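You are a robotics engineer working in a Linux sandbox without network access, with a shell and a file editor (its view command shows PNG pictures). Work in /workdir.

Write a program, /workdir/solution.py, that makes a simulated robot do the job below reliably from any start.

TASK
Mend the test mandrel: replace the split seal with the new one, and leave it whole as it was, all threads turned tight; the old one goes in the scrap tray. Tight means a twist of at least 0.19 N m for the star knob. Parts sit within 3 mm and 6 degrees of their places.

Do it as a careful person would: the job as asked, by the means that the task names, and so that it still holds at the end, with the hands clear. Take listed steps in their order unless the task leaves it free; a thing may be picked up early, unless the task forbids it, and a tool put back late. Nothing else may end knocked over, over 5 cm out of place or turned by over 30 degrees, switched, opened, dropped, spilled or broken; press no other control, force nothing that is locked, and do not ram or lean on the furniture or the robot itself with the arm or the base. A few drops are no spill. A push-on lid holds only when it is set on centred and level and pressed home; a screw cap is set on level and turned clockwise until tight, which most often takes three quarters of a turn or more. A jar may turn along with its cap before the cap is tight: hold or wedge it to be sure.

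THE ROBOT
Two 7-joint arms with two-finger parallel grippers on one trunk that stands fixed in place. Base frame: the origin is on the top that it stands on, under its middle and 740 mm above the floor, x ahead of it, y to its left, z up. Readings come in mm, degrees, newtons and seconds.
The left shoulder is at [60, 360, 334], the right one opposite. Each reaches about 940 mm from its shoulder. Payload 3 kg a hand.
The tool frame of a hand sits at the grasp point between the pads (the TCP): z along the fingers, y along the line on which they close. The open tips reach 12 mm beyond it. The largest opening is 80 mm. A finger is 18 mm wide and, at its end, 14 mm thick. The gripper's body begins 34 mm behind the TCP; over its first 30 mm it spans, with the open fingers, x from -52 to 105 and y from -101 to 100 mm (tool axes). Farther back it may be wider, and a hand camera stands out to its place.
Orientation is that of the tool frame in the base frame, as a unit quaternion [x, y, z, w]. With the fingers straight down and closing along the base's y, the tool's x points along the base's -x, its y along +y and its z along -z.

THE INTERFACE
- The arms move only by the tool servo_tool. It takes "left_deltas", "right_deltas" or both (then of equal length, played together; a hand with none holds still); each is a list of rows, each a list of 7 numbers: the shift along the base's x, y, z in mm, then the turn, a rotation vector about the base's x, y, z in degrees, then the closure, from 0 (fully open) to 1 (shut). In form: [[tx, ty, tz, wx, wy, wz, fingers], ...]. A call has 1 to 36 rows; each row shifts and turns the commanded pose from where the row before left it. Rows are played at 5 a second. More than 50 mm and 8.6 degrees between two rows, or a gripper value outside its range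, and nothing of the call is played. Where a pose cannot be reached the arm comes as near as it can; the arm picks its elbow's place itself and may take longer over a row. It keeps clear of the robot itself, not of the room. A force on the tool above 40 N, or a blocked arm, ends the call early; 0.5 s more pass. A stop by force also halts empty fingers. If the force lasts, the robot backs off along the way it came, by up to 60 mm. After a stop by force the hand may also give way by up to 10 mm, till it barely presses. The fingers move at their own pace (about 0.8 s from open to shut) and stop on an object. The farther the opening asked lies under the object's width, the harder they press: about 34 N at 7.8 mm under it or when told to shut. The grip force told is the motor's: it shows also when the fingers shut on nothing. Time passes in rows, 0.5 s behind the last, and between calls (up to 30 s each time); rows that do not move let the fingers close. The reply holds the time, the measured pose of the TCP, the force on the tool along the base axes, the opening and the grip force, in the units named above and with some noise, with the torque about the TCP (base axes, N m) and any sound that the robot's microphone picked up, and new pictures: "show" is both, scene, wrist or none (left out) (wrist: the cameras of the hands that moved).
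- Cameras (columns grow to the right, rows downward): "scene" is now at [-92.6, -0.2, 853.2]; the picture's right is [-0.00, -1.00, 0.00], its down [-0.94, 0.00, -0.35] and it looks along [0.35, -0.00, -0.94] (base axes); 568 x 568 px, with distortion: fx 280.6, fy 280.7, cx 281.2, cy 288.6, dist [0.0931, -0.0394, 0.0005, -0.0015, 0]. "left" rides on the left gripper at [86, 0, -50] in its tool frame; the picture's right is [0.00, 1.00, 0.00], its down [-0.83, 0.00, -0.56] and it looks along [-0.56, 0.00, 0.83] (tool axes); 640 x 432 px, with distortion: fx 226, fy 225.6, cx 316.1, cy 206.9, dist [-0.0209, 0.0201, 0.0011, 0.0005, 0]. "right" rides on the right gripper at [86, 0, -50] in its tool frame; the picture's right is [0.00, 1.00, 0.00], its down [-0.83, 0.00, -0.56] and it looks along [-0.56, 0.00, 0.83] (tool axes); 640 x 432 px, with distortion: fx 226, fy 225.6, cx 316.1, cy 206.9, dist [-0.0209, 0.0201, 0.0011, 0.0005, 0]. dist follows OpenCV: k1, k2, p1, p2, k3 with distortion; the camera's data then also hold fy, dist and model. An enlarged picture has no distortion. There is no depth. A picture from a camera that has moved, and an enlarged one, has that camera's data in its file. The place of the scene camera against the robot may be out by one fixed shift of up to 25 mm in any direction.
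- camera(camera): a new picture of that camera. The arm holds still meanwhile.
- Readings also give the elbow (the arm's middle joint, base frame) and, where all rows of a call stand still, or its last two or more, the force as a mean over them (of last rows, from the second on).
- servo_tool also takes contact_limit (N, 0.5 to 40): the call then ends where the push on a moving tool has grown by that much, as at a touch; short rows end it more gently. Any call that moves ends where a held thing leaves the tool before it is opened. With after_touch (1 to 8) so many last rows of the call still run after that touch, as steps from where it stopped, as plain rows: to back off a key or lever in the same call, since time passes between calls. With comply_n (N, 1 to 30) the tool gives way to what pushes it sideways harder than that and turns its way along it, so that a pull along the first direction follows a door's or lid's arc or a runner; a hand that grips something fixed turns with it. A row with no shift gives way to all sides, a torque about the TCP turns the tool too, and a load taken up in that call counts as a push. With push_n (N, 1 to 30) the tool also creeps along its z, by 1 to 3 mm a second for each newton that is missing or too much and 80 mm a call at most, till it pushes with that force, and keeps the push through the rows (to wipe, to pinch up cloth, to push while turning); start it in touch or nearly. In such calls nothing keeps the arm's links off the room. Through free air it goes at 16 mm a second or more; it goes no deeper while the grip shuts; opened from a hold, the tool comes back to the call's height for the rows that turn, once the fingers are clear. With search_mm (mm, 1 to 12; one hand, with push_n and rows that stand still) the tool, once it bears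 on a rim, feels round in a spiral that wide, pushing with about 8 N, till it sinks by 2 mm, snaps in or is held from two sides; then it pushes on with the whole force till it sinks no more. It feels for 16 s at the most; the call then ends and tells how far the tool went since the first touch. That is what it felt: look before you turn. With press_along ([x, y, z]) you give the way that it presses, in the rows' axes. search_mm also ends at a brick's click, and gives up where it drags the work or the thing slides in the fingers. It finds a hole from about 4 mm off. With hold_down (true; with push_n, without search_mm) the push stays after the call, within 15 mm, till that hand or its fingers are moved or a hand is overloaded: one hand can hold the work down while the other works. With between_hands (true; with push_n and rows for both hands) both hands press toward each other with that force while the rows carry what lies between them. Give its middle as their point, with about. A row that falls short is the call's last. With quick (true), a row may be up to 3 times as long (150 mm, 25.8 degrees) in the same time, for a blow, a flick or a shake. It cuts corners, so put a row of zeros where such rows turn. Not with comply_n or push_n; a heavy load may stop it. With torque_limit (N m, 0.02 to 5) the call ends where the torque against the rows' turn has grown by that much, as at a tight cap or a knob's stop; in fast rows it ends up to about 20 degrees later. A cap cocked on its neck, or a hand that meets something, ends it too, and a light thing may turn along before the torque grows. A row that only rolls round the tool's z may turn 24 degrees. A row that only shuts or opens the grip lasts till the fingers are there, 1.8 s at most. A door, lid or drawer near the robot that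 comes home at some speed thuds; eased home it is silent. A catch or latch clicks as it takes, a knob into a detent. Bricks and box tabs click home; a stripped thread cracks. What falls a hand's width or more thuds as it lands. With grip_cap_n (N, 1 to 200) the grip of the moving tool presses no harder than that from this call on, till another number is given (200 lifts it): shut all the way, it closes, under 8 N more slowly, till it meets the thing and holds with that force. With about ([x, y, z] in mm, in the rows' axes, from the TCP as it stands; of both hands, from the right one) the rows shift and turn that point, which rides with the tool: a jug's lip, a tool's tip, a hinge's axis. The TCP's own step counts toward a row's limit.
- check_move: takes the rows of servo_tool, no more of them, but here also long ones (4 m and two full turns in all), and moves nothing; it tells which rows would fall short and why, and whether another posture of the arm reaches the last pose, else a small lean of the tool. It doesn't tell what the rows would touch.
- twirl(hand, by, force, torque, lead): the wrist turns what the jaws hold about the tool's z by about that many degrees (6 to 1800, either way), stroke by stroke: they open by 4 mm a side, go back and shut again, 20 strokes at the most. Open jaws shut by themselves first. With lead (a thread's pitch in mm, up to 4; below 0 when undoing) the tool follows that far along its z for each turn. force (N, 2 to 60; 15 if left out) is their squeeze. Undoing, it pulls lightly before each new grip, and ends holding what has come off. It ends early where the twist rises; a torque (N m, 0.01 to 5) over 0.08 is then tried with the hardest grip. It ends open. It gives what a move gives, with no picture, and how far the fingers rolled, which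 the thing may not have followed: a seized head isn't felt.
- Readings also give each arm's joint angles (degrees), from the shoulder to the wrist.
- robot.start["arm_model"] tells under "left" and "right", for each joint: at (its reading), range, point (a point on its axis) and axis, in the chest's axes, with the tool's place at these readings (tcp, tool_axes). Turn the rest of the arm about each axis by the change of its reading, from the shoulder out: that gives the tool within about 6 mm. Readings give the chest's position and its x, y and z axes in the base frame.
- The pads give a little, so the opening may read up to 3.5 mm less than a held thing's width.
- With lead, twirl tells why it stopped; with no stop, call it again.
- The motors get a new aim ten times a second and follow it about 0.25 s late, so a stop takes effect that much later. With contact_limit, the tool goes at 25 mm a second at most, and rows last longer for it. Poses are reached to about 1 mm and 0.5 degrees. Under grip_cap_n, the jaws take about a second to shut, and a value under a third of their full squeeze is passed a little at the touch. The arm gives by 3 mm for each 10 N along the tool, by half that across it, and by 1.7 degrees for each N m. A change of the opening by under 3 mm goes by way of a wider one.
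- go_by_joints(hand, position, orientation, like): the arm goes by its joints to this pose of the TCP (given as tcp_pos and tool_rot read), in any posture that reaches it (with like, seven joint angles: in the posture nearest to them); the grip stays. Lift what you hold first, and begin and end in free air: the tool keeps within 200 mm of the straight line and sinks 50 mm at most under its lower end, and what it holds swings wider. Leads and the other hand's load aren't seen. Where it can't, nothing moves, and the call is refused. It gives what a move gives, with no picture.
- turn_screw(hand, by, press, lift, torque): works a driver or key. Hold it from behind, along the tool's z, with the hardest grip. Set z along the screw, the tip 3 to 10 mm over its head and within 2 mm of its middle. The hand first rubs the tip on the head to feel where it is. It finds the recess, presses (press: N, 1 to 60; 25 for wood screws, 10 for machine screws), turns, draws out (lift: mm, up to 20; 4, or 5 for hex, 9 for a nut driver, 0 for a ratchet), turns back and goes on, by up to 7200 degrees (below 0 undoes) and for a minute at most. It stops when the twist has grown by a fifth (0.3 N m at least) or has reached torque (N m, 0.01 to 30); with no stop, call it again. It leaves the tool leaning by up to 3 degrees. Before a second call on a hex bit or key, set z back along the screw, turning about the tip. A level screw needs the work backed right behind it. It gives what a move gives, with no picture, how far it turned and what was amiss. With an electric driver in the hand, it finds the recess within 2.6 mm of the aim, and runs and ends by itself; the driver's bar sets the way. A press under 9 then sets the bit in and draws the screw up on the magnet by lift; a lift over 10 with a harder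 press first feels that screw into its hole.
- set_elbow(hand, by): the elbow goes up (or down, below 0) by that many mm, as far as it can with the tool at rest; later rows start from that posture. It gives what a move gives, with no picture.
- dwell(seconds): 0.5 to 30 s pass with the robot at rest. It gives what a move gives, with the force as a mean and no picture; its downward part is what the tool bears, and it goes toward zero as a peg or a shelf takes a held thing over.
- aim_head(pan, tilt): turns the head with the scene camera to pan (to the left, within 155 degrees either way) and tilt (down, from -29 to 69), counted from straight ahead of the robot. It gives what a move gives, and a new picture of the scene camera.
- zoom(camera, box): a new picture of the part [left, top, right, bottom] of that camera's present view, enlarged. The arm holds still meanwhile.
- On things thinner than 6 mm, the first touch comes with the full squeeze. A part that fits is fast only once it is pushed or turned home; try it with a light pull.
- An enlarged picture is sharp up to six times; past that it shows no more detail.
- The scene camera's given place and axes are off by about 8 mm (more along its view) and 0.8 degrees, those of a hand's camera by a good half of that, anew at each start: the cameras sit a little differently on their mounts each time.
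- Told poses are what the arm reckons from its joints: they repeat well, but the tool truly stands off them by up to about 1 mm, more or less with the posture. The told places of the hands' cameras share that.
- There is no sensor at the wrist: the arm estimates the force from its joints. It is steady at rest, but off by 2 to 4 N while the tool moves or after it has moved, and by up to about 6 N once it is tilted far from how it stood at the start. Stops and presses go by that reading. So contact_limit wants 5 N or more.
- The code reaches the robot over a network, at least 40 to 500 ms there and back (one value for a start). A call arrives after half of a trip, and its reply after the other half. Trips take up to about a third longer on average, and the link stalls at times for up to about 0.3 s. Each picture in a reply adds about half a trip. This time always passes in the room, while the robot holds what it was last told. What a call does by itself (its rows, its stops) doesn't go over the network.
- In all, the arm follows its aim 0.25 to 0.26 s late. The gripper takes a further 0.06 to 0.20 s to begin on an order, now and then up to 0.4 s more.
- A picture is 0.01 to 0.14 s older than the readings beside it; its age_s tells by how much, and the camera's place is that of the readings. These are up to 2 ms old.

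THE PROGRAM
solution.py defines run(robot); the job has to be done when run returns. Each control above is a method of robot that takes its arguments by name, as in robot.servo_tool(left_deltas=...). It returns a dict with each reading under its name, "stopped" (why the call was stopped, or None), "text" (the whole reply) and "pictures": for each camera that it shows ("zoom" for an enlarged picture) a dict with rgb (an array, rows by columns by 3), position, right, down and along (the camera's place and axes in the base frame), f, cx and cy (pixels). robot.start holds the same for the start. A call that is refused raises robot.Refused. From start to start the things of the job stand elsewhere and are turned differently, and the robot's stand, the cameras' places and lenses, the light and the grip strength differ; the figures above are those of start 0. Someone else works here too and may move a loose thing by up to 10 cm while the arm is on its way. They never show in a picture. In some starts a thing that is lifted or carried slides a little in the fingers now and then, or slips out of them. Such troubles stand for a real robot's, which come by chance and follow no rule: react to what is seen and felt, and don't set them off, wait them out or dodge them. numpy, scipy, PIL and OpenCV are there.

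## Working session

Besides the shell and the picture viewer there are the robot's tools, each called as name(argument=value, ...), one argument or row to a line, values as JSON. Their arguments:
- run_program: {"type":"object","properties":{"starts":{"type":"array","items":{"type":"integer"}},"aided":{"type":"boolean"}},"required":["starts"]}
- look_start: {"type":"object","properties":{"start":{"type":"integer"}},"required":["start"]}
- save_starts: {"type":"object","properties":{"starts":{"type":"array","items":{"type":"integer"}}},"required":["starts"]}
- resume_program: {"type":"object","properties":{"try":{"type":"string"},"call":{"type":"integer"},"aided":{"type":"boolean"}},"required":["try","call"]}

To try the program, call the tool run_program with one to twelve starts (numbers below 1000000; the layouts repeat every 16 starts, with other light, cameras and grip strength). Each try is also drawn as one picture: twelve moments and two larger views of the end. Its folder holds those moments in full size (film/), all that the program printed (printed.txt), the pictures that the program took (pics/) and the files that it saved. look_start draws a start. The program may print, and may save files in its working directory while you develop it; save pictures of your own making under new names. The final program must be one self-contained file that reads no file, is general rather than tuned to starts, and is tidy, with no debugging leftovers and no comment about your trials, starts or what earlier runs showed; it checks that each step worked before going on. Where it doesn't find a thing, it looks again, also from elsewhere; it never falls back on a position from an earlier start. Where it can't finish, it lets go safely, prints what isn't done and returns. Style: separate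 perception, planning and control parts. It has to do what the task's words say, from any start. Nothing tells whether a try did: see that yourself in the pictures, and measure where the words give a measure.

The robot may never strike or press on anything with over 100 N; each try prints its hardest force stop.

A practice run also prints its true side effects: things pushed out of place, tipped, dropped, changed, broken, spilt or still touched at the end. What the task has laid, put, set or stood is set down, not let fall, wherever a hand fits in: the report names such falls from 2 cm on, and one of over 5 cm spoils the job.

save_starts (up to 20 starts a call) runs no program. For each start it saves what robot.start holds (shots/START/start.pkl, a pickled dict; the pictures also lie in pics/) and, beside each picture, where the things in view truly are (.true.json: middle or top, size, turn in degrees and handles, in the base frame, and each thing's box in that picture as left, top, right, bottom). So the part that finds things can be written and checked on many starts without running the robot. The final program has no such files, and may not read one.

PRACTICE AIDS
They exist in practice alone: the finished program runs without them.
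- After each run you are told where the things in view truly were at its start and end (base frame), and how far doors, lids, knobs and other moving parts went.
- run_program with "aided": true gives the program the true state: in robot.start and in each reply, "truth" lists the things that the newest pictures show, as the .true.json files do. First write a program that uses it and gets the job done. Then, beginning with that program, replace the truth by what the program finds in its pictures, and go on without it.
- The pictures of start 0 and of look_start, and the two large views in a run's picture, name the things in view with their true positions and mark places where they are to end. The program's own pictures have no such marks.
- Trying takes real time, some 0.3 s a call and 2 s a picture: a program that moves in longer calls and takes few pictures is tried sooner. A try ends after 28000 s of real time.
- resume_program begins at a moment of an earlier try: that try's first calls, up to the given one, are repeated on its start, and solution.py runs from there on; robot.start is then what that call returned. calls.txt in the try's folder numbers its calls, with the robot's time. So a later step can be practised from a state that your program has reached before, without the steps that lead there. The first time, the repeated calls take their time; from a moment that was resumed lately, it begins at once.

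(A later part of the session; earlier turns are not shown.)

```bash
cd /workdir && cat src/0head.py src/1perception.py
```

```text
"""Replace the split seal of the port test mandrel.

The star knob and the pressure ring are taken off and laid aside, the split seal is laid in the
scrap tray, and the new seal, the ring and the knob go back on; the knob is then turned tight.

The file has four parts: perception (pictures to places), planning (places to hand poses and
routes), control (moves of the robot), and the job that ties them together.
Units are mm, degrees and newtons, in the base frame unless said otherwise.
"""
from contextlib import suppress
from dataclasses import dataclass, field
from itertools import chain, islice, product

import cv2
import numpy as np
from scipy.optimize import least_squares
from scipy.spatial.transform import Rotation

# ======================================================================================
# The things of the job and the robot's build
# ======================================================================================


@dataclass(frozen=True)
class Part:
    name: str
    radius: float
    height: float
    grip_height: float  # of the TCP over the part's middle when it is held
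    warmth: tuple       # range of log(R / B)
    greenness: tuple    # range of log(G * G / (R * B))
    seat: float         # height of its middle on the whole mandrel

    @property
    def opening(self):
        """How far the fingers are opened to go round it."""
        return 2 * self.radius + 7


KNOB = Part("star knob", 23.0, 26.0, 4.0, (-0.10, 0.32), (-0.10, 0.16), 109.0)
RING = Part("pressure ring", 23.0, 14.0, 7.4, (0.27, 3.0), (0.05, 3.0), 88.0)
OLD_SEAL = Part("split seal", 27.0, 16.0, 6.4, (0.23, 0.95), (-0.17, 0.11), 73.0)
NEW_SEAL = Part("new seal", 27.0, 16.0, 6.4, (0.75, 3.0), (-3.0, -0.10), 73.0)

KNOB_LOBES = 6
KNOB_RADII = (22.8, 20.8, 19.3)                # from the tip of a lobe to the hollow beside it
KNOB_UPPER_EDGE, KNOB_UNDERSIDE = 11.2, -0.5   # heights over the knob's middle
KNOB_HUB_RADIUS = 11.8
THREAD_PITCH = 1.5
POST_RADIUS, STUD_TOP = 10.0, 109.0
KNOB_ON_STUD = 118.5                           # the height of its middle where the thread begins
TIGHT = 0.19                                   # N m
PLATE = np.array([120.0, 150.0, 15.0])
BOLTS = np.array([[x, y, 17.5] for x in (-46.6, 46.6) for y in (-61.5, 61.5)])
BOLT_RADIUS = 5.0
HOSE = ((0, -6, 0), (88, 6, 29))               # a box round it, from the foot of the mandrel's axis
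TRAY = np.array([130.0, 150.0, 22.0])
TRAY_WALL, TRAY_FLOOR, TRAY_CORNER = 3.0, 4.0, 12.0
LEAFLET = np.array([193.0, 420.0, 265.0])
LEAFLET_LEAN = 0.555  # how far its face falls back for each mm of height

SIDE = {"left": 1.0, "right": -1.0}
SHOULDER = {hand: np.array([60.0, 360.0 * side, 334.0]) for hand, side in SIDE.items()}
FINGERS_DOWN = Rotation.from_quat([0.0, 1.0, 0.0, 0.0])
FULL_OPENING = 80.0
GRIPPER_COLOUR = np.array([1.03, 1.0, 0.92])
UP = np.array([0.0, 0.0, 1.0])
WORKSPACE = ((-200, -700, -200), (625, 700, 1200))  # the hands keep within this box, off the walls
# The fixed body of the robot: boxes as (low corner, high corner), rods as (end, end, radius).
BODY_BOXES = [((-95, 265, 0), (90, 455, 100)), ((-95, -455, 0), (90, -265, 100)),
              ((-100, -27, 90), (85, 27, 122))]
BODY_RODS = [((60, 360, 0), (60, 360, 70), 75), ((60, -360, 0), (60, -360, 70), 75),
             ((60, 360, 0), (60, 360, 334), 62), ((60, -360, 0), (60, -360, 334), 62),
             ((0, 0, 0), (0, 0, 50), 55), ((10, 0, 120), (-130, 0, 800), 22)]


class Trouble(Exception):
    """A step did not work; it may be tried again."""


class NoWay(Trouble):
    """The hand cannot get to where it is wanted."""


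@dataclass
class Frame:
    """A position and an orientation."""
    at: np.ndarray
    turn: Rotation

    def out(self, points):
        return np.asarray(points, float) @ self.turn.as_matrix().T + self.at

    def into(self, points):
        return (np.asarray(points, float) - self.at) @ self.turn.as_matrix()

    def __mul__(self, inner):
        return Frame(self.out(inner.at), self.turn * inner.turn)

    def seen_from(self, other):
        return Frame(other.into(self.at), other.turn.inv() * self.turn)

    @property
    def axis(self):
        return self.turn.apply(UP)

    @property
    def tilt(self):
        return float(np.degrees(np.arccos(np.clip(self.axis[2], -1, 1))))

    @property
    def heading(self):
        return bearing(self.turn.apply([1.0, 0.0, 0.0]))


def spin(vector):
    return Rotation.from_rotvec(np.array(vector, float), degrees=True)


def flat_frame(x, y, z=0.0, heading=0.0):
    return Frame(np.array([x, y, z], float), spin(UP * heading))


def bearing(vector):
    return float(np.degrees(np.arctan2(vector[1], vector[0])))


def wrap(angle, period=360.0):
    return (angle + period / 2) % period - period / 2


def norm(vectors):
    return np.linalg.norm(vectors, axis=-1)


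def unit(vectors):
    return vectors / np.maximum(norm(vectors), 1e-9)[..., None]


def corners(low, high):
    return np.array(list(product(*zip(low, high))), float)


def finger_boxes(opening):
    """The two tips, then the two stems, in the tool frame."""
    half = opening / 2
    return [((-9, half, -12), (9, half + 14, 12)), ((-9, -half - 14, -12), (9, -half, 12)),
            ((-11, half + 4, -40), (11, half + 28, -12)),
            ((-11, -half - 28, -40), (11, -half - 4, -12))]


def circle(radius, z, count=48):
    angle = np.linspace(0, 2 * np.pi, count, endpoint=False)
    return np.column_stack([radius * np.cos(angle), radius * np.sin(angle), np.zeros(count) + z])


def knob_radius(points):
    """How far the knob reaches out in the direction of each point."""
    angle = np.degrees(np.arctan2(points[:, 1], points[:, 0]))
    return np.interp(abs(wrap(angle, 360 / KNOB_LOBES)), np.linspace(0, 180 / KNOB_LOBES, 3), KNOB_RADII)


def rims(part):
    """The edge loops of a part in its own frame, each with the way (up or down) its flat side faces."""
    half = part.height / 2
    if part is not KNOB:
        bevel = 0.3
        return [(circle(part.radius - bevel, way * (half - bevel), 96), way) for way in (1, -1)]
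    radius = knob_radius(circle(1, 0, 96))
    return [(circle(radius, KNOB_UPPER_EDGE, 96), 1), (circle(radius, KNOB_UNDERSIDE, 96), -1),
            (circle(KNOB_HUB_RADIUS, -half), -1)]


def rim_points(part):
    return np.vstack([loop for loop, _ in rims(part)])


@dataclass
class Bench:
    """What is known about the things on the table."""
    mandrel: Frame = None
    scrap_tray: Frame = None
    seal_tray: Frame = None
    leaflet: Frame = None                      # at the middle of its front foot edge
    parts: dict = field(default_factory=dict)  # Part -> Frame, for those that are not held

    def trays(self):
        return [tray for tray in (self.scrap_tray, self.seal_tray) if tray is not None]

    def floor(self, point):
        """The height of what lies under a point."""
        if covers(self.mandrel, PLATE, point):
            return PLATE[2]
        return TRAY_FLOOR if any(covers(tray, TRAY, point) for tray in self.trays()) else 0.0

    def floors_near(self, point, part):
        """The heights of all that a part near a point may rest on, other parts included."""
        tops = {frame.at[2] + other.height / 2 for other, frame in self.parts.items()
                if other is not part and not self.on_post(frame.at) and norm((frame.at - point)[:2]) < 30}
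        return sorted(tops | {self.floor(point + offset) for offset in circle(14, 0, 8)})

    def on_post(self, point):
        return norm(point[:2] - self.mandrel.at[:2]) < 20 and point[2] > 60

    def stack(self):
        """The parts on the mandrel's post, from the bottom up."""
        return sorted((part for part, frame in self.parts.items() if self.on_post(frame.at)),
                      key=lambda part: part.seat)

    def stack_height(self):
        tops = [self.parts[part].at[2] + part.height / 2 for part in self.stack()]
        return max(tops, default=NEW_SEAL.seat - NEW_SEAL.height / 2)

    def column_height(self):
        return max(STUD_TOP, self.stack_height())


@dataclass
class Load:
    """A part in the fingers, with its pose in the tool frame."""
    part: Part
    frame: Frame

    @property
    def level_pitch(self):
        """The pitch of the hand at which it is most nearly level, either way up."""
        return wrap(bearing((-self.frame.axis[2], self.frame.axis[0])), 180)

    @property
    def roll(self):
        """By how much it leans toward one of the fingers, which no pitch makes up for."""
        return float(np.degrees(np.arcsin(min(abs(self.frame.axis[1]), 1.0))))

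    @property
    def askew(self):
        """Whether the fingers hold it by its edges rather than across its diameter."""
        return self.roll > 12

    @property
    def upturned(self):
        """Whether it is the knob, held with its hub toward the palm."""
        return self.part is KNOB and self.frame.axis[2] > 0


def covers(frame, size, point, inset=0.0):
    return bool(np.all(abs(frame.into(point)[:2]) < size[:2] / 2 - inset))


# ======================================================================================
# Perception
# ======================================================================================


def colour_cast(picture):
    """The tint of a hand's camera, judged by the gripper's body at the foot of its picture."""
    rgb = np.asarray(picture["rgb"], float)
    body = np.median(rgb[-14:-4, rgb.shape[1] // 3:-rgb.shape[1] // 3], axis=(0, 1)) + 8
    return body / body[1] / GRIPPER_COLOUR


class View:
    """One picture, free of distortion and tint, with the pose of its camera."""

    def __init__(self, picture, mount, cast):
        self.focal = np.array([picture["f"], picture.get("fy", picture["f"])], float)
        self.centre = np.array([picture["cx"], picture["cy"]], float)
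        rgb = np.ascontiguousarray(picture["rgb"], np.uint8)
        self.clear = np.ones(rgb.shape[:2], np.uint8)
        if picture.get("dist") is not None:
            lens = np.array([[self.focal[0], 0, self.centre[0]],
                             [0, self.focal[1], self.centre[1]], [0, 0, 1]])
            rgb, self.clear = (cv2.undistort(layer, lens, np.array(picture["dist"], float))
                               for layer in (rgb, self.clear))
        self.glare = np.clip((rgb[..., :2].min(-1) - 236.0) / 10, 0, 1)
        self.rgb = cv2.GaussianBlur((rgb / cast).astype(np.float32), (0, 0), 0.7)
        red, self.light, blue = cv2.split(np.log(self.rgb + 8))
        self.redness, self.warmth, self.greenness = red - self.light, red - blue, 2 * self.light - red - blue
        axes = np.array([picture["right"], picture["down"], picture["along"]], float).T
        self.told = Frame(np.array(picture["position"], float), Rotation.from_matrix(axes))
        self.remount(mount)

    def remount(self, mount):
        """Correct the told camera pose by a shift and a turn in the camera's own axes."""
        self.camera = self.told * Frame(np.array(mount[:3]), spin(mount[3:]))

    def project(self, points):
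        local = self.camera.into(points)
        return local[..., :2] / np.maximum(local[..., 2:], 5.0) * self.focal + self.centre

    def on_level(self, pixels, z):
        flat = (np.asarray(pixels, float) - self.centre) / self.focal
        rays = self.camera.turn.apply(np.concatenate([flat, np.ones_like(flat[..., :1])], -1))
        return self.camera.at + rays * (z - self.camera.at[2]) / np.minimum(rays[..., 2:], -1e-3)

    def scale(self, point):
        """Pixels for each mm at a point."""
        return self.focal[0] / max(self.camera.into(point)[2], 20.0)

    def hide(self, points):
        """Leave out whatever lies behind the convex body with these corners."""
        if np.any(self.camera.into(points)[:, 2] > 5):
            hull = cv2.convexHull(np.round(self.project(points)).astype(np.int32))
            cv2.fillConvexPoly(self.clear, hull, 0)

    def hide_hand(self, tool, opening):
        for low, high in finger_boxes(opening):
            self.hide(tool.out(corners(np.array(low) - 1.0, np.array(high) + 1.0)))
        self.hide(tool.out(corners((-30, -104, -70), (30, 104, -33))))

    def hide_robot(self):
        for low, high in BODY_BOXES:
            self.hide(corners(low, high))
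        for start, end, radius in BODY_RODS:
            ceiling = self.camera.at[2] - 60
            share = np.clip((ceiling - start[2]) / (end[2] - start[2]), 0, 1)
            top = np.array(start) + share * (np.array(end) - start)
            self.hide(np.vstack([circle(radius, 0) + start, circle(radius, 0) + top]))

    def shows(self, pixels):
        return sample(self.clear, pixels, cv2.INTER_NEAREST) > 0

    def likeness(self, part):
        """From 0 to 1 for each pixel: how well its colour suits a part."""
        def within(layer, limits):
            return np.clip(np.minimum(layer - limits[0], limits[1] - layer) / 0.08 + 0.5, 0, 1)
        suits = within(self.warmth, part.warmth) * within(self.greenness, part.greenness)
        if part is KNOB:
            usual = np.percentile(self.light[::4, ::4], 70)
            suits = suits * np.clip((usual - 0.22 - self.light) / 0.2, 0, 1)
        return (np.maximum(suits, self.glare) if part is RING else suits).astype(np.float32)

    def mark(self, part):
        """A layer in which a part stands out from what it lies on by about 1."""
        return -self.light / 0.6 if part is KNOB else self.likeness(part)


def sample(layer, pixels, how=cv2.INTER_LINEAR):
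    """The values of a picture at pixels (an array of any shape, by 2); 0 outside of it."""
    flat = np.clip(pixels.reshape(-1, 2), -9, 9999).astype(np.float32)
    table = np.zeros((-(-len(flat) // 1024) * 1024, 2), np.float32)
    table[:len(flat)] = flat
    values = cv2.remap(layer, table.reshape(-1, 1024, 2), None, how)
    return values.reshape(len(table), -1)[:len(flat)].reshape(pixels.shape[:-1] + layer.shape[2:])


# ---- Plate, trays and leaflet: the pose at which an outline has the best contrast ----

def rectangle_probes(size):
    """Pairs of points just inside and just outside of the top edge of a block."""
    def probes(gap):
        along = np.linspace(-0.8, 0.8, 7)
        edge = np.array([p for t in along for p in ((1, t), (-1, t), (t, 1), (t, -1))])
        outward = np.column_stack([np.trunc(edge), np.zeros(len(edge))])
        points = np.column_stack([edge * size[:2] / 2, np.full(len(edge), size[2])])
        return points - gap * outward, points + gap * outward
    return probes


def tray_rim_probes(gap):
    """Points on the bright top of a tray's wall, paired with points to either side of it."""
    beside = rectangle_probes(TRAY - [TRAY_WALL, TRAY_WALL, 0])
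    return np.vstack(beside(0.0)), np.vstack(beside(gap + 2.0))


def leaflet_probes(gap):
    half = LEAFLET[1] / 2
    edge = [(y, 0, 0, -1) for y in np.linspace(-half + 12, half - 12, 16)]
    edge += [(side * half, z, side, 0) for side in (-1, 1) for z in np.linspace(15, 200, 8)]
< truncated lines 369-483 >
...* self.normals).sum(1) / self.scale

    def residuals(self, frame, spread):
        misses = self.misses(frame) / max(spread, 0.4 / self.scale)
        return self.weights * np.sign(misses) * np.sqrt(np.log1p(misses ** 2))

    def hits(self, frame):
        return (abs(self.misses(frame)) < max(0.6, 0.9 / self.scale)) & (self.weights > 0.3)


def within_knob(points, sight):
    """Which points of a lower edge of the knob are seen against, or hidden by, the rest of it."""
    def at_level(z):
        return (points + sight * ((z - points[:, 2]) / sight[:, 2])[:, None])[:, :2]
    if points[0, 2] > KNOB_UNDERSIDE - 1:
        return norm(at_level(-KNOB.height / 2)) < KNOB_HUB_RADIUS
    return np.any([norm(at_level(z)) < knob_radius(at_level(z)) for z in (KNOB_UNDERSIDE, KNOB_UPPER_EDGE)], 0)


def outline(view, part, frame):
    """The points of a part that lie on its outline in a view, and the outline's normals there."""
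    eye = frame.into(view.camera.at)
    points, tangents, outward = [], [], []
    for loop, way in rims(part):
        tangent = np.roll(loop, -1, 0) - loop
        middle = loop + tangent / 2
        wall = unit(np.cross(tangent, UP))
        sight = eye - middle
        keep = (way * sight[:, 2] > 0) != ((wall * sight).sum(1) > 0)
        if part is KNOB and way < 0:
            keep &= ~within_knob(middle, sight)
        points.append(middle[keep])
        tangents.append(unit(tangent[keep]))
        outward.append((wall + way * UP)[keep])
    points = np.vstack(points)
    pixels = view.project(frame.out(points))
    along, away = (view.project(frame.out(points + 0.2 * np.vstack(step))) - pixels
                   for step in (tangents, outward))
    normals = unit(along[:, ::-1] * [1, -1])
    normals *= np.sign((normals * away).sum(1))[:, None]
    shown = view.shows(pixels)
    return points[shown], normals[shown]


def match_edges(view, likeness, part, frame, reach):
    """Look up to `reach` mm across the expected outline for where the part's colour ends."""
    points, normals = outline(view, part, frame)
    scale = view.scale(frame.at)
    pixels = view.project(frame.out(points))
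    if len(points) < 8:
        return Edges(view, points, normals, pixels, *np.zeros((2, len(points))), scale)
    span = max(2.5, reach * scale)
    offsets = np.arange(-span, span + 0.25, 0.5)
    line = pixels[:, None] + offsets[:, None] * normals[:, None]
    across = normals[:, None]
    aside = across[..., ::-1] * [1, -1]
    step = norm(sum(sample(view.rgb, line + k * aside + across) - sample(view.rgb, line + k * aside - across)
                    for k in (-1.2, 0, 1.2)) / 3)
    depth = np.clip(1.2 * scale, 2.0, 5.0)
    inside, outside = sample(likeness, line - depth * across), sample(likeness, line + depth * across)
    merit = step * (0.2 + inside) * (1 - 0.75 * outside) * view.shows(line + depth * across)
    merit *= view.shows(line - across) * (1 - 0.4 * (offsets / span) ** 2)
    peak = (step >= np.roll(step, 1, 1)) & (step >= np.roll(step, -1, 1))
    peak[:, [0, -1]] = False
    merit *= peak
    rows, best = np.arange(len(points)), np.clip(merit.argmax(1), 1, len(offsets) - 2)
    before, top, after = (step[rows, best + k] for k in (-1, 0, 1))
    shift = offsets[best] + 0.25 * np.clip((after - before) / np.maximum(2 * top - before - after, 1e-3), -1, 1)
    return Edges(view, points, normals, pixels + shift[:, None] * normals,
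                 np.clip(merit[rows, best] / 10, 0, 1), inside[rows, best], scale)


def fit_part(views, part, guess, prior, reaches=(6.0, 3.0, 1.5, 1.0)):
    """The pose of a part near a guess, and the share of its outline that the pictures confirm."""
    colours = [view.likeness(part) for view in views]
    frame = guess
    for reach in reaches:
        edges = [match_edges(view, colour, part, frame, reach) for view, colour in zip(views, colours)]

        def moved(change, base=frame):
            return Frame(base.at + change[:3], spin(change[3:]) * base.turn)

        def residuals(change):
            trial = moved(change)
            return np.concatenate([e.residuals(trial, reach / 4) for e in edges] + [prior(trial), change / 10])

        frame = moved(least_squares(residuals, np.zeros(6), max_nfev=12).x)
    hits = np.concatenate([e.hits(frame) for e in edges])
    coloured = np.concatenate([e.colour for e in edges]) @ hits
    return frame, float(min(hits.sum(), 2 * coloured)) / max(len(hits), 56)


def lobe_turns(part):
    return [spin(UP * angle) for angle in ((0, 20, -20) if part is KNOB else (0,))]


def fit_level(views, part, at, upside_down=False, z_spread=0.3):
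    """Fit a part that lies level, with its middle near a point."""
    def prior(frame):
        return np.append(frame.axis[:2] * 600, (frame.at[2] - at[2]) * 3 / z_spread)
    side = spin([180 * upside_down, 0, 0])
    return best_fit(fit_part(views, part, Frame(np.array(at, float), turn * side), prior)
                    for turn in lobe_turns(part))


def slid_to_level(view, point, z):
    """The point at a height that a view shows in the same place as a given one."""
    return view.on_level(view.project(point), z)


def fit_resting(views, part, near, floors):
    """Fit a part that lies flat, either way up, on a floor at one of some heights."""
    places = [slid_to_level(views[0], near, floor + part.height / 2) for floor in floors]
    upright = best_fit(fit_level(views, part, at) for at in places)
    if part is not KNOB:
        return upright
    return best_fit([upright] + [fit_level(views, part, at, upside_down=True) for at in places])


def fit_lying(views, part, near, floors):
    """Fit a part that lies or leans in any attitude; the flat ones are tried first."""
    level = fit_resting(views, part, near, floors)
    if level[1] > 0.85:
        return level
    body = rim_points(part)

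    def prior(frame):
        lowest = frame.out(body)[:, 2].min()
        return [(lowest - np.clip(lowest, floors[0], floors[-1])) * 3]

    guesses = []
    for tilt, heading in product((25, 55, 88, 150) if part is KNOB else (25, 55, 88), range(0, 360, 45)):
        turn = spin(UP * heading) * spin([tilt, 0, 0])
        at = slid_to_level(views[0], near, floors[0] - turn.apply(body)[:, 2].min())
        guesses.append(fit_part(views, part, Frame(at, turn), prior, (10.0, 4.0)))
    guesses.sort(key=lambda fit: -fit[1])
    tilted = best_fit(fit_part(views, part, Frame(guess.at, guess.turn * turn), prior)
                      for guess, _ in guesses[:5] for turn in lobe_turns(part))
    return tilted if tilted[1] > level[1] + 0.1 else level


def fit_on_post(views, part, mandrel):
    """Fit a part that is on the post: on its seat, or else hung up anywhere above it."""
    seat = mandrel.at + UP * part.seat
    seated = fit_level(views, part, seat, z_spread=2.0)
    if seated[1] > 0.56 and norm(seated[0].at - seat) < 2.5:
        return seated[0], min(seated[1] / 0.7, 1.0)  # its lower edge may not show against the part under it

    def prior(frame):
        return np.append((frame.at - seat)[:2] * 0.5, frame.axis[:2] * 10)

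    higher = best_fit(fit_part(views, part, Frame(seat + UP * rise, turn), prior, (8.0, 5.0, 2.5, 1.2, 1.0))
                      for rise in range(5, int(STUD_TOP + 15 - part.seat), 7) for turn in lobe_turns(part))
    return higher if higher[1] > seated[1] + 0.1 else seated


def fit_held(view, part, tool, expected):
    """The pose in the tool frame of a held part, which may have slid, and how well the picture confirms it."""
    def prior(frame):
        held = frame.seen_from(tool)
        return np.append((held.at - expected.at) * [0.1, 1.0, 0.1], (held.axis - expected.axis)[1] * 30)

    fits = []
    for swivel, sag in product((0, 20, -20), (0, 8, 15)):
        guess = tool * Frame(expected.at + UP * sag, spin([0, swivel, 0]) * expected.turn)
        fits += [fit_part([view], part, Frame(guess.at, guess.turn * turn), prior, (8.0, 5.0, 2.5, 1.2, 1.0))
                 for turn in lobe_turns(part)]
        frame, support = max(fits, key=lambda fit: fit[1] - norm(tool.into(fit[0].at) - expected.at) / 150)
        if support > 0.88:
            break
    return frame.seen_from(tool), support


def spot_part(view, part):
    """Places on the table where a patch of a part's colour and size stands out, with their scores."""
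    step = 3.0
    xs, ys = np.meshgrid(np.arange(-150, 670, step), np.arange(-750, 750, step))
    grid = np.dstack([xs, ys, np.full(xs.shape, 0.6 * part.height)])
    pixels = view.project(grid)
    shown = (view.shows(pixels) & (view.camera.into(grid)[..., 2] > 20)).astype(np.float32)
    mark, likeness = (sample(layer, pixels) * shown for layer in (view.mark(part), view.likeness(part)))
    across, along = np.meshgrid(*[np.arange(-15, 16) * step / part.radius] * 2)
    radius, sector = np.hypot(across, along), np.arctan2(across, along) // (np.pi / 4) % 4

    def mean_over(layer, region):
        total, share = (cv2.filter2D(values, -1, region / region.sum()) for values in (layer, shown))
        return np.where(share > 0.45, total / np.maximum(share, 0.45), np.nan)

    body, border = abs(radius - 0.67) < 0.28, abs(radius - 1.42) < 0.23
    beside = np.fmax.reduce([mean_over(mark, border & (sector == k)) for k in range(4)])
    score = np.nan_to_num((mean_over(mark, body) - beside) * mean_over(likeness, body))
    spots = []
    while len(spots) < 4 and score.max() > 0.25:
        spots.append((grid[np.unravel_index(score.argmax(), score.shape)], score.max()))
        score[norm(grid - spots[-1][0]) < 1.6 * part.radius] = 0
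    return spots


def find_part(views, part, bench):
    """The pose of a loose part, where it was last or else lying flat elsewhere; None if it is not seen."""
    last = bench.parts.get(part)
    trials = [(fit_resting, *spot) for view in views for spot in spot_part(view, part)]
    trials.sort(key=lambda trial: -trial[2])
    if last and share_shown(views, last.out(rim_points(part))) > 0.6:
        trials.insert(0, (fit_resting if abs(last.axis[2]) > 0.99 else fit_lying, last.at, 0.7))
    for fit, place, score in trials:
        frame, support = fit(views, part, place, bench.floors_near(place, part))
        if support + 0.2 * min(score, 1) > 0.9:  # a wide picture shows a lean too roughly to improve on it
            return last if fit is fit_lying and norm(frame.at - last.at) < 6 else frame
    return None


def update_bench(bench, views, parts):
    """Bring the bench up to date with wide pictures. Returns the names of the things that are seen."""
    found = {"leaflet": find_leaflet(views, bench.leaflet)}
    bench.leaflet = found["leaflet"] or bench.leaflet
    for view in views if bench.leaflet else []:
        view.hide(leaflet_corners(bench.leaflet))
    found["mandrel"] = bench.mandrel = bench.mandrel or find_plate(views)
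    for view in views if bench.mandrel else []:
        view.hide(bench.mandrel.out(np.vstack([circle(28, 30), circle(26, bench.column_height())])))
    found["scrap tray"] = find_tray(views, True, bench.scrap_tray)
    found["seal tray"] = find_tray(views, False, bench.seal_tray)
    bench.scrap_tray = found["scrap tray"] or bench.scrap_tray
    bench.seal_tray = found["seal tray"] or bench.seal_tray
    for part in parts:
        found[part.name] = find_part(views, part, bench)
        if found[part.name]:
            bench.parts[part] = found[part.name]
    return {name for name, frame in found.items() if frame}


# ---- The mandrel's axis and the true seat of a hand camera, found together ----

def find_bolt(view, expected, reach):
    """The pixel of a bolt's head near where it is expected, or None."""
    step = 0.5
    grid = np.arange(-reach - 8, reach + 8 + step / 2, step)
    pixels = view.project(np.stack([*np.meshgrid(grid, grid), np.zeros((len(grid),) * 2)], -1) + expected)
    paint = cv2.GaussianBlur(sample(view.light - 3 * np.minimum(view.redness, 0.1), pixels), (0, 0), 1)
    disc = np.hypot(*np.meshgrid(*[np.arange(-8, 8 + step / 2, step)] * 2))
    score = cv2.matchTemplate(paint, np.clip(disc - BOLT_RADIUS, -0.5, 0.5).astype(np.float32),
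                              cv2.TM_CCOEFF_NORMED)
    row, column = np.unravel_index(score.argmax(), score.shape)
    if score.max() < 0.8 or not (0 < row < len(score) - 1 and 0 < column < len(score) - 1):
        return None
    fine = [(a - c) / (2 * (a - 2 * b + c)) for a, b, c in
            (score[row, column - 1:column + 2], score[row - 1:row + 2, column])]
    pixel = view.project(expected + np.append((np.array([column, row]) + fine) * step - reach, 0))
    return pixel if view.shows(pixel[None])[0] else None


def sight_axis(view, mandrel):
    """The foot of the mandrel's axis as it appears from the arm's present posture."""
    found = [(bolt, find_bolt(view, bolt, 4)) for bolt in mandrel.out(BOLTS)]
    shifts = [view.on_level(pixel, bolt[2]) - bolt for bolt, pixel in found if pixel is not None]
    return mandrel.at + sum(shifts) / (len(shifts) + 0.5)


def calibrate(views, mandrel, doubt, top_part):
    """Fit the camera's mount and the mandrel's pose to the plate's bolts and the topmost part.

    `doubt` is how far off the given mandrel may be. Returns the mount and the mandrel.
    """
    def unpack(values):
        for view in views:
            view.remount(values[:6])
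        plate = flat_frame(*(mandrel.at[:2] + values[6:8]), 0.0, mandrel.heading + values[8])
        return plate, flat_frame(*(plate.at[:2] + values[9:11]), seat + values[11], values[12])

    def residuals(values, bolts, edges):
        plate, top = unpack(values)
        misses = np.ravel([(view.project(plate.out(bolt)) - pixel) / view.scale(plate.at) / 0.4
                           for view, bolt, pixel in bolts])
        return np.concatenate([np.sign(misses) * np.sqrt(2 * np.log1p(misses ** 2)), values / spreads]
                              + [0.25 * e.residuals(top, 0.4) for e in edges])

    seat = top_part.seat if top_part else 0.0
    play = 0.1 if top_part is KNOB else 0.4
    spreads = np.array([3, 3, 8, 0.3, 0.3, 0.3, doubt, doubt, doubt / 3, play, play, 0.4, 1e3])
    values = np.zeros(len(spreads))
    for bolt_reach, edge_reach in ((18, None), (5, None), (3, 2.5), (3, 1.0)):
        plate, top = unpack(values)
        bolts = [(view, bolt, find_bolt(view, plate.out(bolt), bolt_reach)) for view in views for bolt in BOLTS]
        bolts = [found for found in bolts if found[2] is not None]
        if len(bolts) < len(views) + 2:
            raise Trouble("the bolts of the mandrel's plate are not seen")
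        edges = []
        if edge_reach and top_part:
            top, _ = fit_level(views[-1:], top_part, top.at, z_spread=3.0)
            values[12] = top.heading
            edges = [match_edges(view, view.likeness(top_part), top_part, top, edge_reach) for view in views]
        values = least_squares(residuals, values, args=(bolts, edges), max_nfev=40).x
    return values[:6], unpack(values)[0]
```

```bash
cd /workdir && cat src/2planning.py
```

```text
# ======================================================================================
# Planning
# A pose of a hand is [x, y, z, yaw, pitch]: fingers down, turned by yaw (which is not
# wrapped, so that it tells how far the wrist is wound up), then leaned about the line on
# which the fingers close. A pitch above 0 lifts the hand's camera.
# ======================================================================================

WRIST_RANGE = (-200.0, 110.0)
WRIST_LENGTH, WRIST_OFFSET = 207.0, 88.0
FOLDED_REACH, FULL_REACH = 218.0, 700.0  # from the shoulder to the wrist
CAMERA_DOWN = 34.0                       # the pitch at which the camera looks straight down
PITCHES = (0, -10, 10, -18, 20, 32, 42)
HOVER = 42.0
STROKE, STROKE_OPENING = 24.0, 25.0      # how far a finger slides a part, and the opening meanwhile
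TRAY_DOUBT = 3.0                         # by how much the seen place of a tray may be off
SURVEY_ROUNDS = 3
HIGH = 400.0                             # a height of the TCP that clears all things on the table


def tool_frame(pose):
    return Frame(np.array(pose[:3], float), spin(UP * pose[3]) * FINGERS_DOWN * spin([0, pose[4], 0]))


def shifted(pose, shift):
    return np.asarray(pose, float) + np.append(shift, [0, 0])


def at_height(pose, z):
    return shifted(pose, UP * (z - pose[2]))


def steps_along(start, waypoints, step, turn):
    """The poses on straight lines through waypoints, at most so many mm and degrees apart."""
    poses = [np.asarray(start, float)]
    for waypoint in waypoints:
        change = np.asarray(waypoint, float) - poses[-1]
        count = int(max(1, np.ceil(norm(change[:3]) / step), np.ceil(norm(change[3:]) / turn)))
        poses.extend(np.linspace(poses[-1], waypoint, count + 1)[1:])
    return poses[1:]


def wrist_angle(hand, pose):
    """About what the arm's last joint reads at a pose."""
    return SIDE[hand] * (pose[3] - bearing(pose[:3] - SHOULDER[hand]))


def yaw_for_wrist(hand, point, angle):
    return bearing(point[:3] - SHOULDER[hand]) + SIDE[hand] * angle


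def wrist_centre(hand, pose):
    tool = tool_frame(pose)
    flange = tool.at - WRIST_LENGTH * tool.axis
    inward = SHOULDER[hand] - flange
    return flange + WRIST_OFFSET * unit(inward - (inward @ tool.axis) * tool.axis)


def within_reach(hand, pose):
    """A quick guess; the robot's own check has the last word."""
    return (FOLDED_REACH < norm(wrist_centre(hand, pose) - SHOULDER[hand]) < FULL_REACH
            and WRIST_RANGE[0] <= wrist_angle(hand, pose) <= WRIST_RANGE[1])


def reaches_upright(hand, point):
    return within_reach(hand, np.append(point, [yaw_for_wrist(hand, point, 0), 0]))


# ---- Clearance between the hand and the things round it ----

def box_surface(low, high, spacing):
    grid = np.array(list(product(*(np.linspace(a, b, int(np.ceil((b - a) / spacing)) + 1)
                                   for a, b in zip(low, high)))))
    return grid[np.any((grid == low) | (grid == high), axis=1)]


HAND_BODY = np.vstack([box_surface((-34, -103, -105), (34, 103, -34), 24),
                       box_surface((-52, -30, -105), (106, 30, -34), 24)]
                      + [circle(55, z, 12) for z in (-135, -170, -205, -240, -275)])


def box_distance(points, low, high):
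    over = np.maximum(np.subtract(low, points), points - high)
    return norm(np.maximum(over, 0)) + np.minimum(over.max(-1), 0)


def rod_distance(points, start, end, radius):
    axis = np.subtract(end, start)
    along = (points - start) @ unit(axis)
    radial = norm(points - start - along[..., None] * unit(axis))
    return box_distance(np.stack([radial, along], -1), (-radius, 0), (radius, norm(axis)))


def tray_distance(points):
    """From the walls of a tray, for points in its frame."""
    core = TRAY[:2] / 2 - TRAY_CORNER
    outside = box_distance(points[..., :2], -core, core) - TRAY_CORNER
    return box_distance(np.stack([outside, points[..., 2]], -1), (-TRAY_WALL, 0), (0, TRAY[2]))


def leaflet_distance(points):
    face = points @ unit(np.array([-1, 0, LEAFLET_LEAN]))
    return np.maximum(face, box_distance(points, LEAFLET * [0, -0.5, 0], LEAFLET * [1, 0.5, 1]))


def things_distance(bench, points, wanted=None, column=True):
    """From the walls and all on the table, but for a wanted part and, if so told, the mandrel's column."""
    local = bench.mandrel.into(points)
    distances = [box_distance(local, PLATE * [-0.5, -0.5, 0], PLATE * [0.5, 0.5, 1]),
                 box_distance(points - bench.mandrel.at, *HOSE), -box_distance(points, *WORKSPACE)]
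    if column:
        distances += [rod_distance(local, (0, 0, 0), UP * bench.stack_height(), NEW_SEAL.radius),
                      rod_distance(local, (0, 0, 0), UP * STUD_TOP, POST_RADIUS + 6)]
    if bench.leaflet:
        distances.append(leaflet_distance(bench.leaflet.into(points)))
    distances += [tray_distance(tray.into(points)) - TRAY_DOUBT for tray in bench.trays()]
    distances += [rod_distance(frame.into(points), -UP * part.height / 2, UP * part.height / 2, part.radius)
                  for part, frame in bench.parts.items() if part is not wanted and not bench.on_post(frame.at)]
    return np.min(distances)


def robot_distance(points):
    return np.min([box_distance(points, *box) for box in BODY_BOXES]
                  + [rod_distance(points, *rod) for rod in BODY_RODS])


def finger_points(opening):
    """Points on the fingers; round their very ends they lie closer together than a tray's wall is thick."""
    boxes = finger_boxes(opening)
    ends = [np.insert(box_surface(low[:2], high[:2], 1.5), 2, low[2], axis=1) for low, high in boxes[:2]]
    return np.vstack([box_surface(low, high, 8) for low, high in boxes] + ends)


def hover_over(bench, goal):
    """The pose over a goal from which the hand looks at it and goes straight down."""
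    if bench.on_post(goal):
        return at_height(goal, max(goal[2] + 32, STUD_TOP + 30))
    return shifted(goal, UP * HOVER)


def ease(bench, hand, pose, fingers, wanted):
    """How much room the hand has at a pose, up to what is ample; None if it has too little."""
    if not within_reach(hand, pose):
        return None
    tool = tool_frame(pose)
    body, column = tool.out(HAND_BODY), not bench.on_post(pose)
    room = min(things_distance(bench, body, wanted, column) - 3, body[:, 2].min() * 2 - 6,
               things_distance(bench, tool.out(fingers), wanted, column) * 3 + 1.5)
    own_room = robot_distance(body)
    return min(room, 25) + min(own_room, 35) / 3 if room > 0 and own_room > -15 else None


def best_poses(bench, hand, options, part, opening, yaw_now):
    """Rank (pose, cost) options by room and cost; of very like ones only the best is kept."""
    fingers = finger_points(opening)
    scored = [(ease(bench, hand, pose, fingers, part), cost, pose) for pose, cost in options]
    ranked = sorted(((room - cost - abs(pose[3] - yaw_now) / 20, pose) for room, cost, pose in scored
                     if room is not None), key=lambda entry: -entry[0])
    kept = []
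    for _, pose in ranked:
        if all(abs(pose[3] - other[3]) > 14 or abs(pose[4] - other[4]) > 4 for other in kept):
            kept.append(pose)
    return kept


# ---- Where to grip and where to put ----

def yaws_round(hand, point, spacing):
    return [yaw_for_wrist(hand, point, angle) for angle in np.arange(WRIST_RANGE[0] + 5, WRIST_RANGE[1], spacing)]


def tip_depth(pitch):
    """How far the lowest edge of a finger is under the TCP."""
    return 12 * np.cos(np.radians(pitch)) + 9 * abs(np.sin(np.radians(pitch)))


def off_floor(bench, pose):
    """A pose, raised if need be till the fingertips are just clear of what is under them."""
    return at_height(pose, max(pose[2], bench.floor(pose[:3]) + tip_depth(pose[4]) + 1.6))


def grip_pose(bench, part, yaw, pitch, lift):
    frame = bench.parts[part]
    if abs(frame.axis[2]) > 0.97 and (frame.axis[2] > 0 or part is not KNOB):
        point = frame.at + UP * part.grip_height
    else:
        point = frame.out(UP * (KNOB_UPPER_EDGE / 2 if part is KNOB else 0))
    return off_floor(bench, np.append(point + UP * lift, [yaw, pitch]))


def gripped(part, frame, tool):
    """How a part will lie in a hand once the fingers have shut on it."""
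    held = frame.seen_from(tool)
    across = held.out(rim_points(part))[:, 1]
    return Load(part, Frame(held.at - [0, (across.min() + across.max()) / 2, 0], held.turn))


def grip_poses(bench, hand, part, yaw_now):
    """Poses from which a part can be gripped, best first; a leaning part may have to be taken askew."""
    frame = bench.parts[part]
    choices = yaws_round(hand, frame.at, 5), PITCHES, [0, 11] if part is KNOB and frame.tilt < 90 else [0]
    if bench.on_post(frame.at):
        choices = [post_yaw(bench, hand)], [0], [0]
    if abs(frame.axis[2]) < 0.99:
        choices = bearing(frame.axis) + np.arange(-540, 541, 18), PITCHES, [0, 4, 8]
    options = []
    for yaw, pitch, lift in product(*choices):
        pose = grip_pose(bench, part, yaw, pitch, lift)
        load = gripped(part, frame, tool_frame(pose))
        options.append((pose, abs(load.level_pitch) / 2 + 40 * load.upturned + min(8 * load.roll, 100) + lift ** 2 / 4))
    return best_poses(bench, hand, options, part, part.opening, yaw_now)


def dips_into_hole(frame, pose):
    return abs(tool_frame(pose).into(frame.at)[1]) < STROKE_OPENING / 2 + 14


def stroke(frame, pose):
    """The shift that a finger at a pose gives a part: it draws it by its hole, or else pushes it."""
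    tool = tool_frame(pose)
    toward_part = tool.turn.apply([0.0, np.sign(tool.into(frame.at)[1]), 0.0])
    return STROKE * (-toward_part if dips_into_hole(frame, pose) else toward_part)


def stroke_poses(bench, hand, part, yaw_now):
    """Poses from which one finger slides a hemmed-in part to where it can be gripped, best first.

    The finger stands behind the part or, leaned, dips its edge into the part's hole.
    """
    frame, options = bench.parts[part], []
    girth, grip = circle(part.radius, 0) + frame.at, frame.at + UP * part.grip_height
    gripping, stroking = finger_points(part.opening), finger_points(STROKE_OPENING)
    touches = [(pitch, -part.radius - STROKE_OPENING / 2 - 17, bench.floor(frame.at) + 3) for pitch in PITCHES]
    if part is not KNOB and abs(frame.axis[2]) > 0.99:
        touches += [(pitch, STROKE_OPENING / 2 + 7, frame.at[2] + part.height / 2 - 2.5 - abs(pitch) / 10)
                    for pitch in PITCHES if abs(pitch) > 15]
    for way in circle(1, 0, 24):
        gaps = [things_distance(bench, girth + way * length, part) for length in np.linspace(0, STROKE, 4)]
        grips = min(gaps[1:]) > min(gaps[0], 0) and sum(
            ease(bench, hand, np.append(grip + way * STROKE, [yaw, pitch]), gripping, part) is not None
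            for yaw in yaws_round(hand, grip, 15) for pitch in (0, 20))
        for (pitch, ahead, z), turn in product(touches, range(-450, 451, 180)) if grips else ():
            attitude = [bearing(way) + turn, pitch]
            wedge = tool_frame([0, 0, 0, *attitude]).out([-pitch / 5, 0, 12])  # the middle of what dips
            pose = at_height(np.append(frame.at + way * ahead - wedge, attitude), z + tip_depth(pitch))
            if ease(bench, hand, shifted(pose, way * STROKE), stroking, part) is not None:
                options.append((pose, -grips - abs(pitch) / 2 * (ahead > 0)))
    return best_poses(bench, hand, options, part, STROKE_OPENING, yaw_now)


def post_yaw(bench, hand):
    """The yaw for all work on the post: it leaves the wrist room to turn both ways."""
    return yaw_for_wrist(hand, bench.mandrel.at, -50)


def taking_pose(hand, giver, offered):
    """The pose that grips a held-up knob from above, with the fingers between those of the giver."""
    point = offered.at + UP * KNOB.grip_height
    easy = yaw_for_wrist(hand, point, -45)
    return np.append(point, [easy + wrap(giver.heading + 90 - easy, 180), 0])


def carrying_pose(load, point, yaw, pitch):
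    """The pose that brings the middle of a load to a point."""
    return np.append(point - tool_frame([0, 0, 0, yaw, pitch]).out(load.frame.at), [yaw, pitch])


def laying_pose(bench, load, spot, yaw, pitch):
    """The pose at which a load bears on what lies under a spot, or comes as near as the fingers let it."""
    turn = tool_frame([0, 0, 0, yaw, pitch]).turn * load.frame.turn
    height = bench.floor(spot) - turn.apply(rim_points(load.part))[:, 2].min()
    return off_floor(bench, carrying_pose(load, np.append(spot[:2], height - 1), yaw, pitch))


def leaves_square_grip(bench, hand, load, pose):
    """Whether a load that is left leaning at a pose can be gripped across its diameter."""
    yaws = bearing((tool_frame(pose) * load.frame).axis) + np.arange(-360, 361, 180)
    fingers = finger_points(load.part.opening)
    return any((ease(bench, hand, np.append(pose[:3], [yaw, 0]), fingers, load.part) or 0) > 22 for yaw in yaws)


def laying_poses(bench, hand, load, spot, yaw_now):
    """Poses that lay a load down on a spot, as level as may be; best first."""
    level = load.level_pitch
    pitches = [level] if PITCHES[3] - 2 < level < PITCHES[-2] + 2 else [p for p in PITCHES if p * level > 0]
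    options = [(laying_pose(bench, load, spot, yaw, pitch), 3 * abs(pitch - level))
               for yaw in yaws_round(hand, spot, 10) for pitch in pitches]
    if load.askew:
        options = [option for option in options if leaves_square_grip(bench, hand, load, option[0])]
    return best_poses(bench, hand, options, load.part, load.part.opening, yaw_now)


def is_free(bench, spot, part):
    """Whether a part can lie on a spot of the table with room for fingers round it and its neighbours."""
    point = np.append(spot[:2], 8.0)[None]
    return (bench.floor(spot) == 0 and things_distance(bench, point) > part.radius + 22
            and robot_distance(point) > 85
            and all(norm((frame.at - spot)[:2]) > 85 for frame in bench.parts.values()))


def free_spots(bench, hands, part):
    """Spots of the table that all these hands reach; first those near the mandrel and off the leaflet."""
    def cost(spot):
        cramped = bench.leaflet and max(0, 110 - leaflet_distance(bench.leaflet.into(spot)))
        folded = sum(max(0, 400 - norm((spot - SHOULDER[hand])[:2])) for hand in hands)
        return norm(spot - bench.mandrel.at) + folded + 1.5 * (cramped or 0)

    spots = [np.array([x, y, 0.0]) for x in range(120, 400, 10) for y in range(-260, 261, 10)]
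    offered = []
    for spot in sorted(spots, key=cost):
        if (all(norm((spot - shoulder)[:2]) > (325 if hand in hands else 200) for hand, shoulder in SHOULDER.items())
                and all(norm(spot - other) > 25 for other in offered) and is_free(bench, spot, part)):
            offered.append(spot)
            yield spot


def tray_spots(tray):
    return [tray.out([x, y, 0.0]) for x, y in ((0, 0), (0, 20), (0, -20))]


# ---- Routes ----

def route_is_clear(bench, start, route, tips):
    """Whether the hand keeps its distance along a route; near the two ends it may be closer."""
    for pose in steps_along(start, route, 15, 10):
        tool = tool_frame(pose)
        margin = min(12, norm((pose - start)[:3]) / 4 - 4, norm((pose - route[-1])[:3]) / 4 + 2)
        if things_distance(bench, tool.out(np.vstack([HAND_BODY, tips]))) < margin:
            return False
    return True


def routes(bench, hand, start, end, opening, load):
    """Clear routes to a pose, short and low ones first; the last waypoint but one is over the end."""
    tips = np.vstack([finger_points(opening)] + ([load.frame.out(rim_points(load.part)[::4])] if load else []))
    middle = [205, -50 * SIDE[hand], 190]
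    detours = [[], [np.append(middle, start[3:]), np.append(middle, end[3:])]]

    def drawn_back(pose, z):
        axis = tool_frame(pose).axis
        return shifted(pose, axis * max(z - pose[2], 0) / axis[2])

    for (leaving, arriving), detour in product(((145, 145), (100, 145), (145, 100), (175, 175), (320, 320)), detours):
        route = [drawn_back(start, leaving), *detour, drawn_back(end, arriving), end]
        if route_is_clear(bench, start, route, tips):
            yield route


def survey_poses(hand, round_number):
    """Poses from which the hand's camera looks down on the table; each round looks from elsewhere."""
    places = (((300, -60, HIGH), (300, 170, HIGH)), ((360, 230, HIGH), (370, -230, HIGH)),
              ((230, 60, HIGH - 40), (380, 40, HIGH + 40)))[round_number]
    return [np.array([x, -SIDE[hand] * y, z, 0, CAMERA_DOWN]) for x, y, z in places]


def second_look_poses(hand, pose):
    """Poses from which the camera sees what is under the hand from another side."""
    poses = [at_height(pose, max(pose[2], 150)) + [0, 0, 0, turn, 0] for turn in (70, -70, 0)]
    return [pose for pose in poses if within_reach(hand, pose)]


def mandrel_view_poses(bench, hand):
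    """Poses from which a hand's camera sees the mandrel from several sides."""
    over = bench.mandrel.at + UP * 165
    if reaches_upright(hand, over):
        return [np.append(over, [post_yaw(bench, hand) + SIDE[hand] * turn, 0]) for turn in (90, -90, 0)]
    outward = unit((over - SHOULDER[hand]) * [1, 1, 0])
    return [np.append(over + 60 * outward + 50 * UP, [yaw_for_wrist(hand, over, turn), CAMERA_DOWN])
            for turn in (25, -25)]
```

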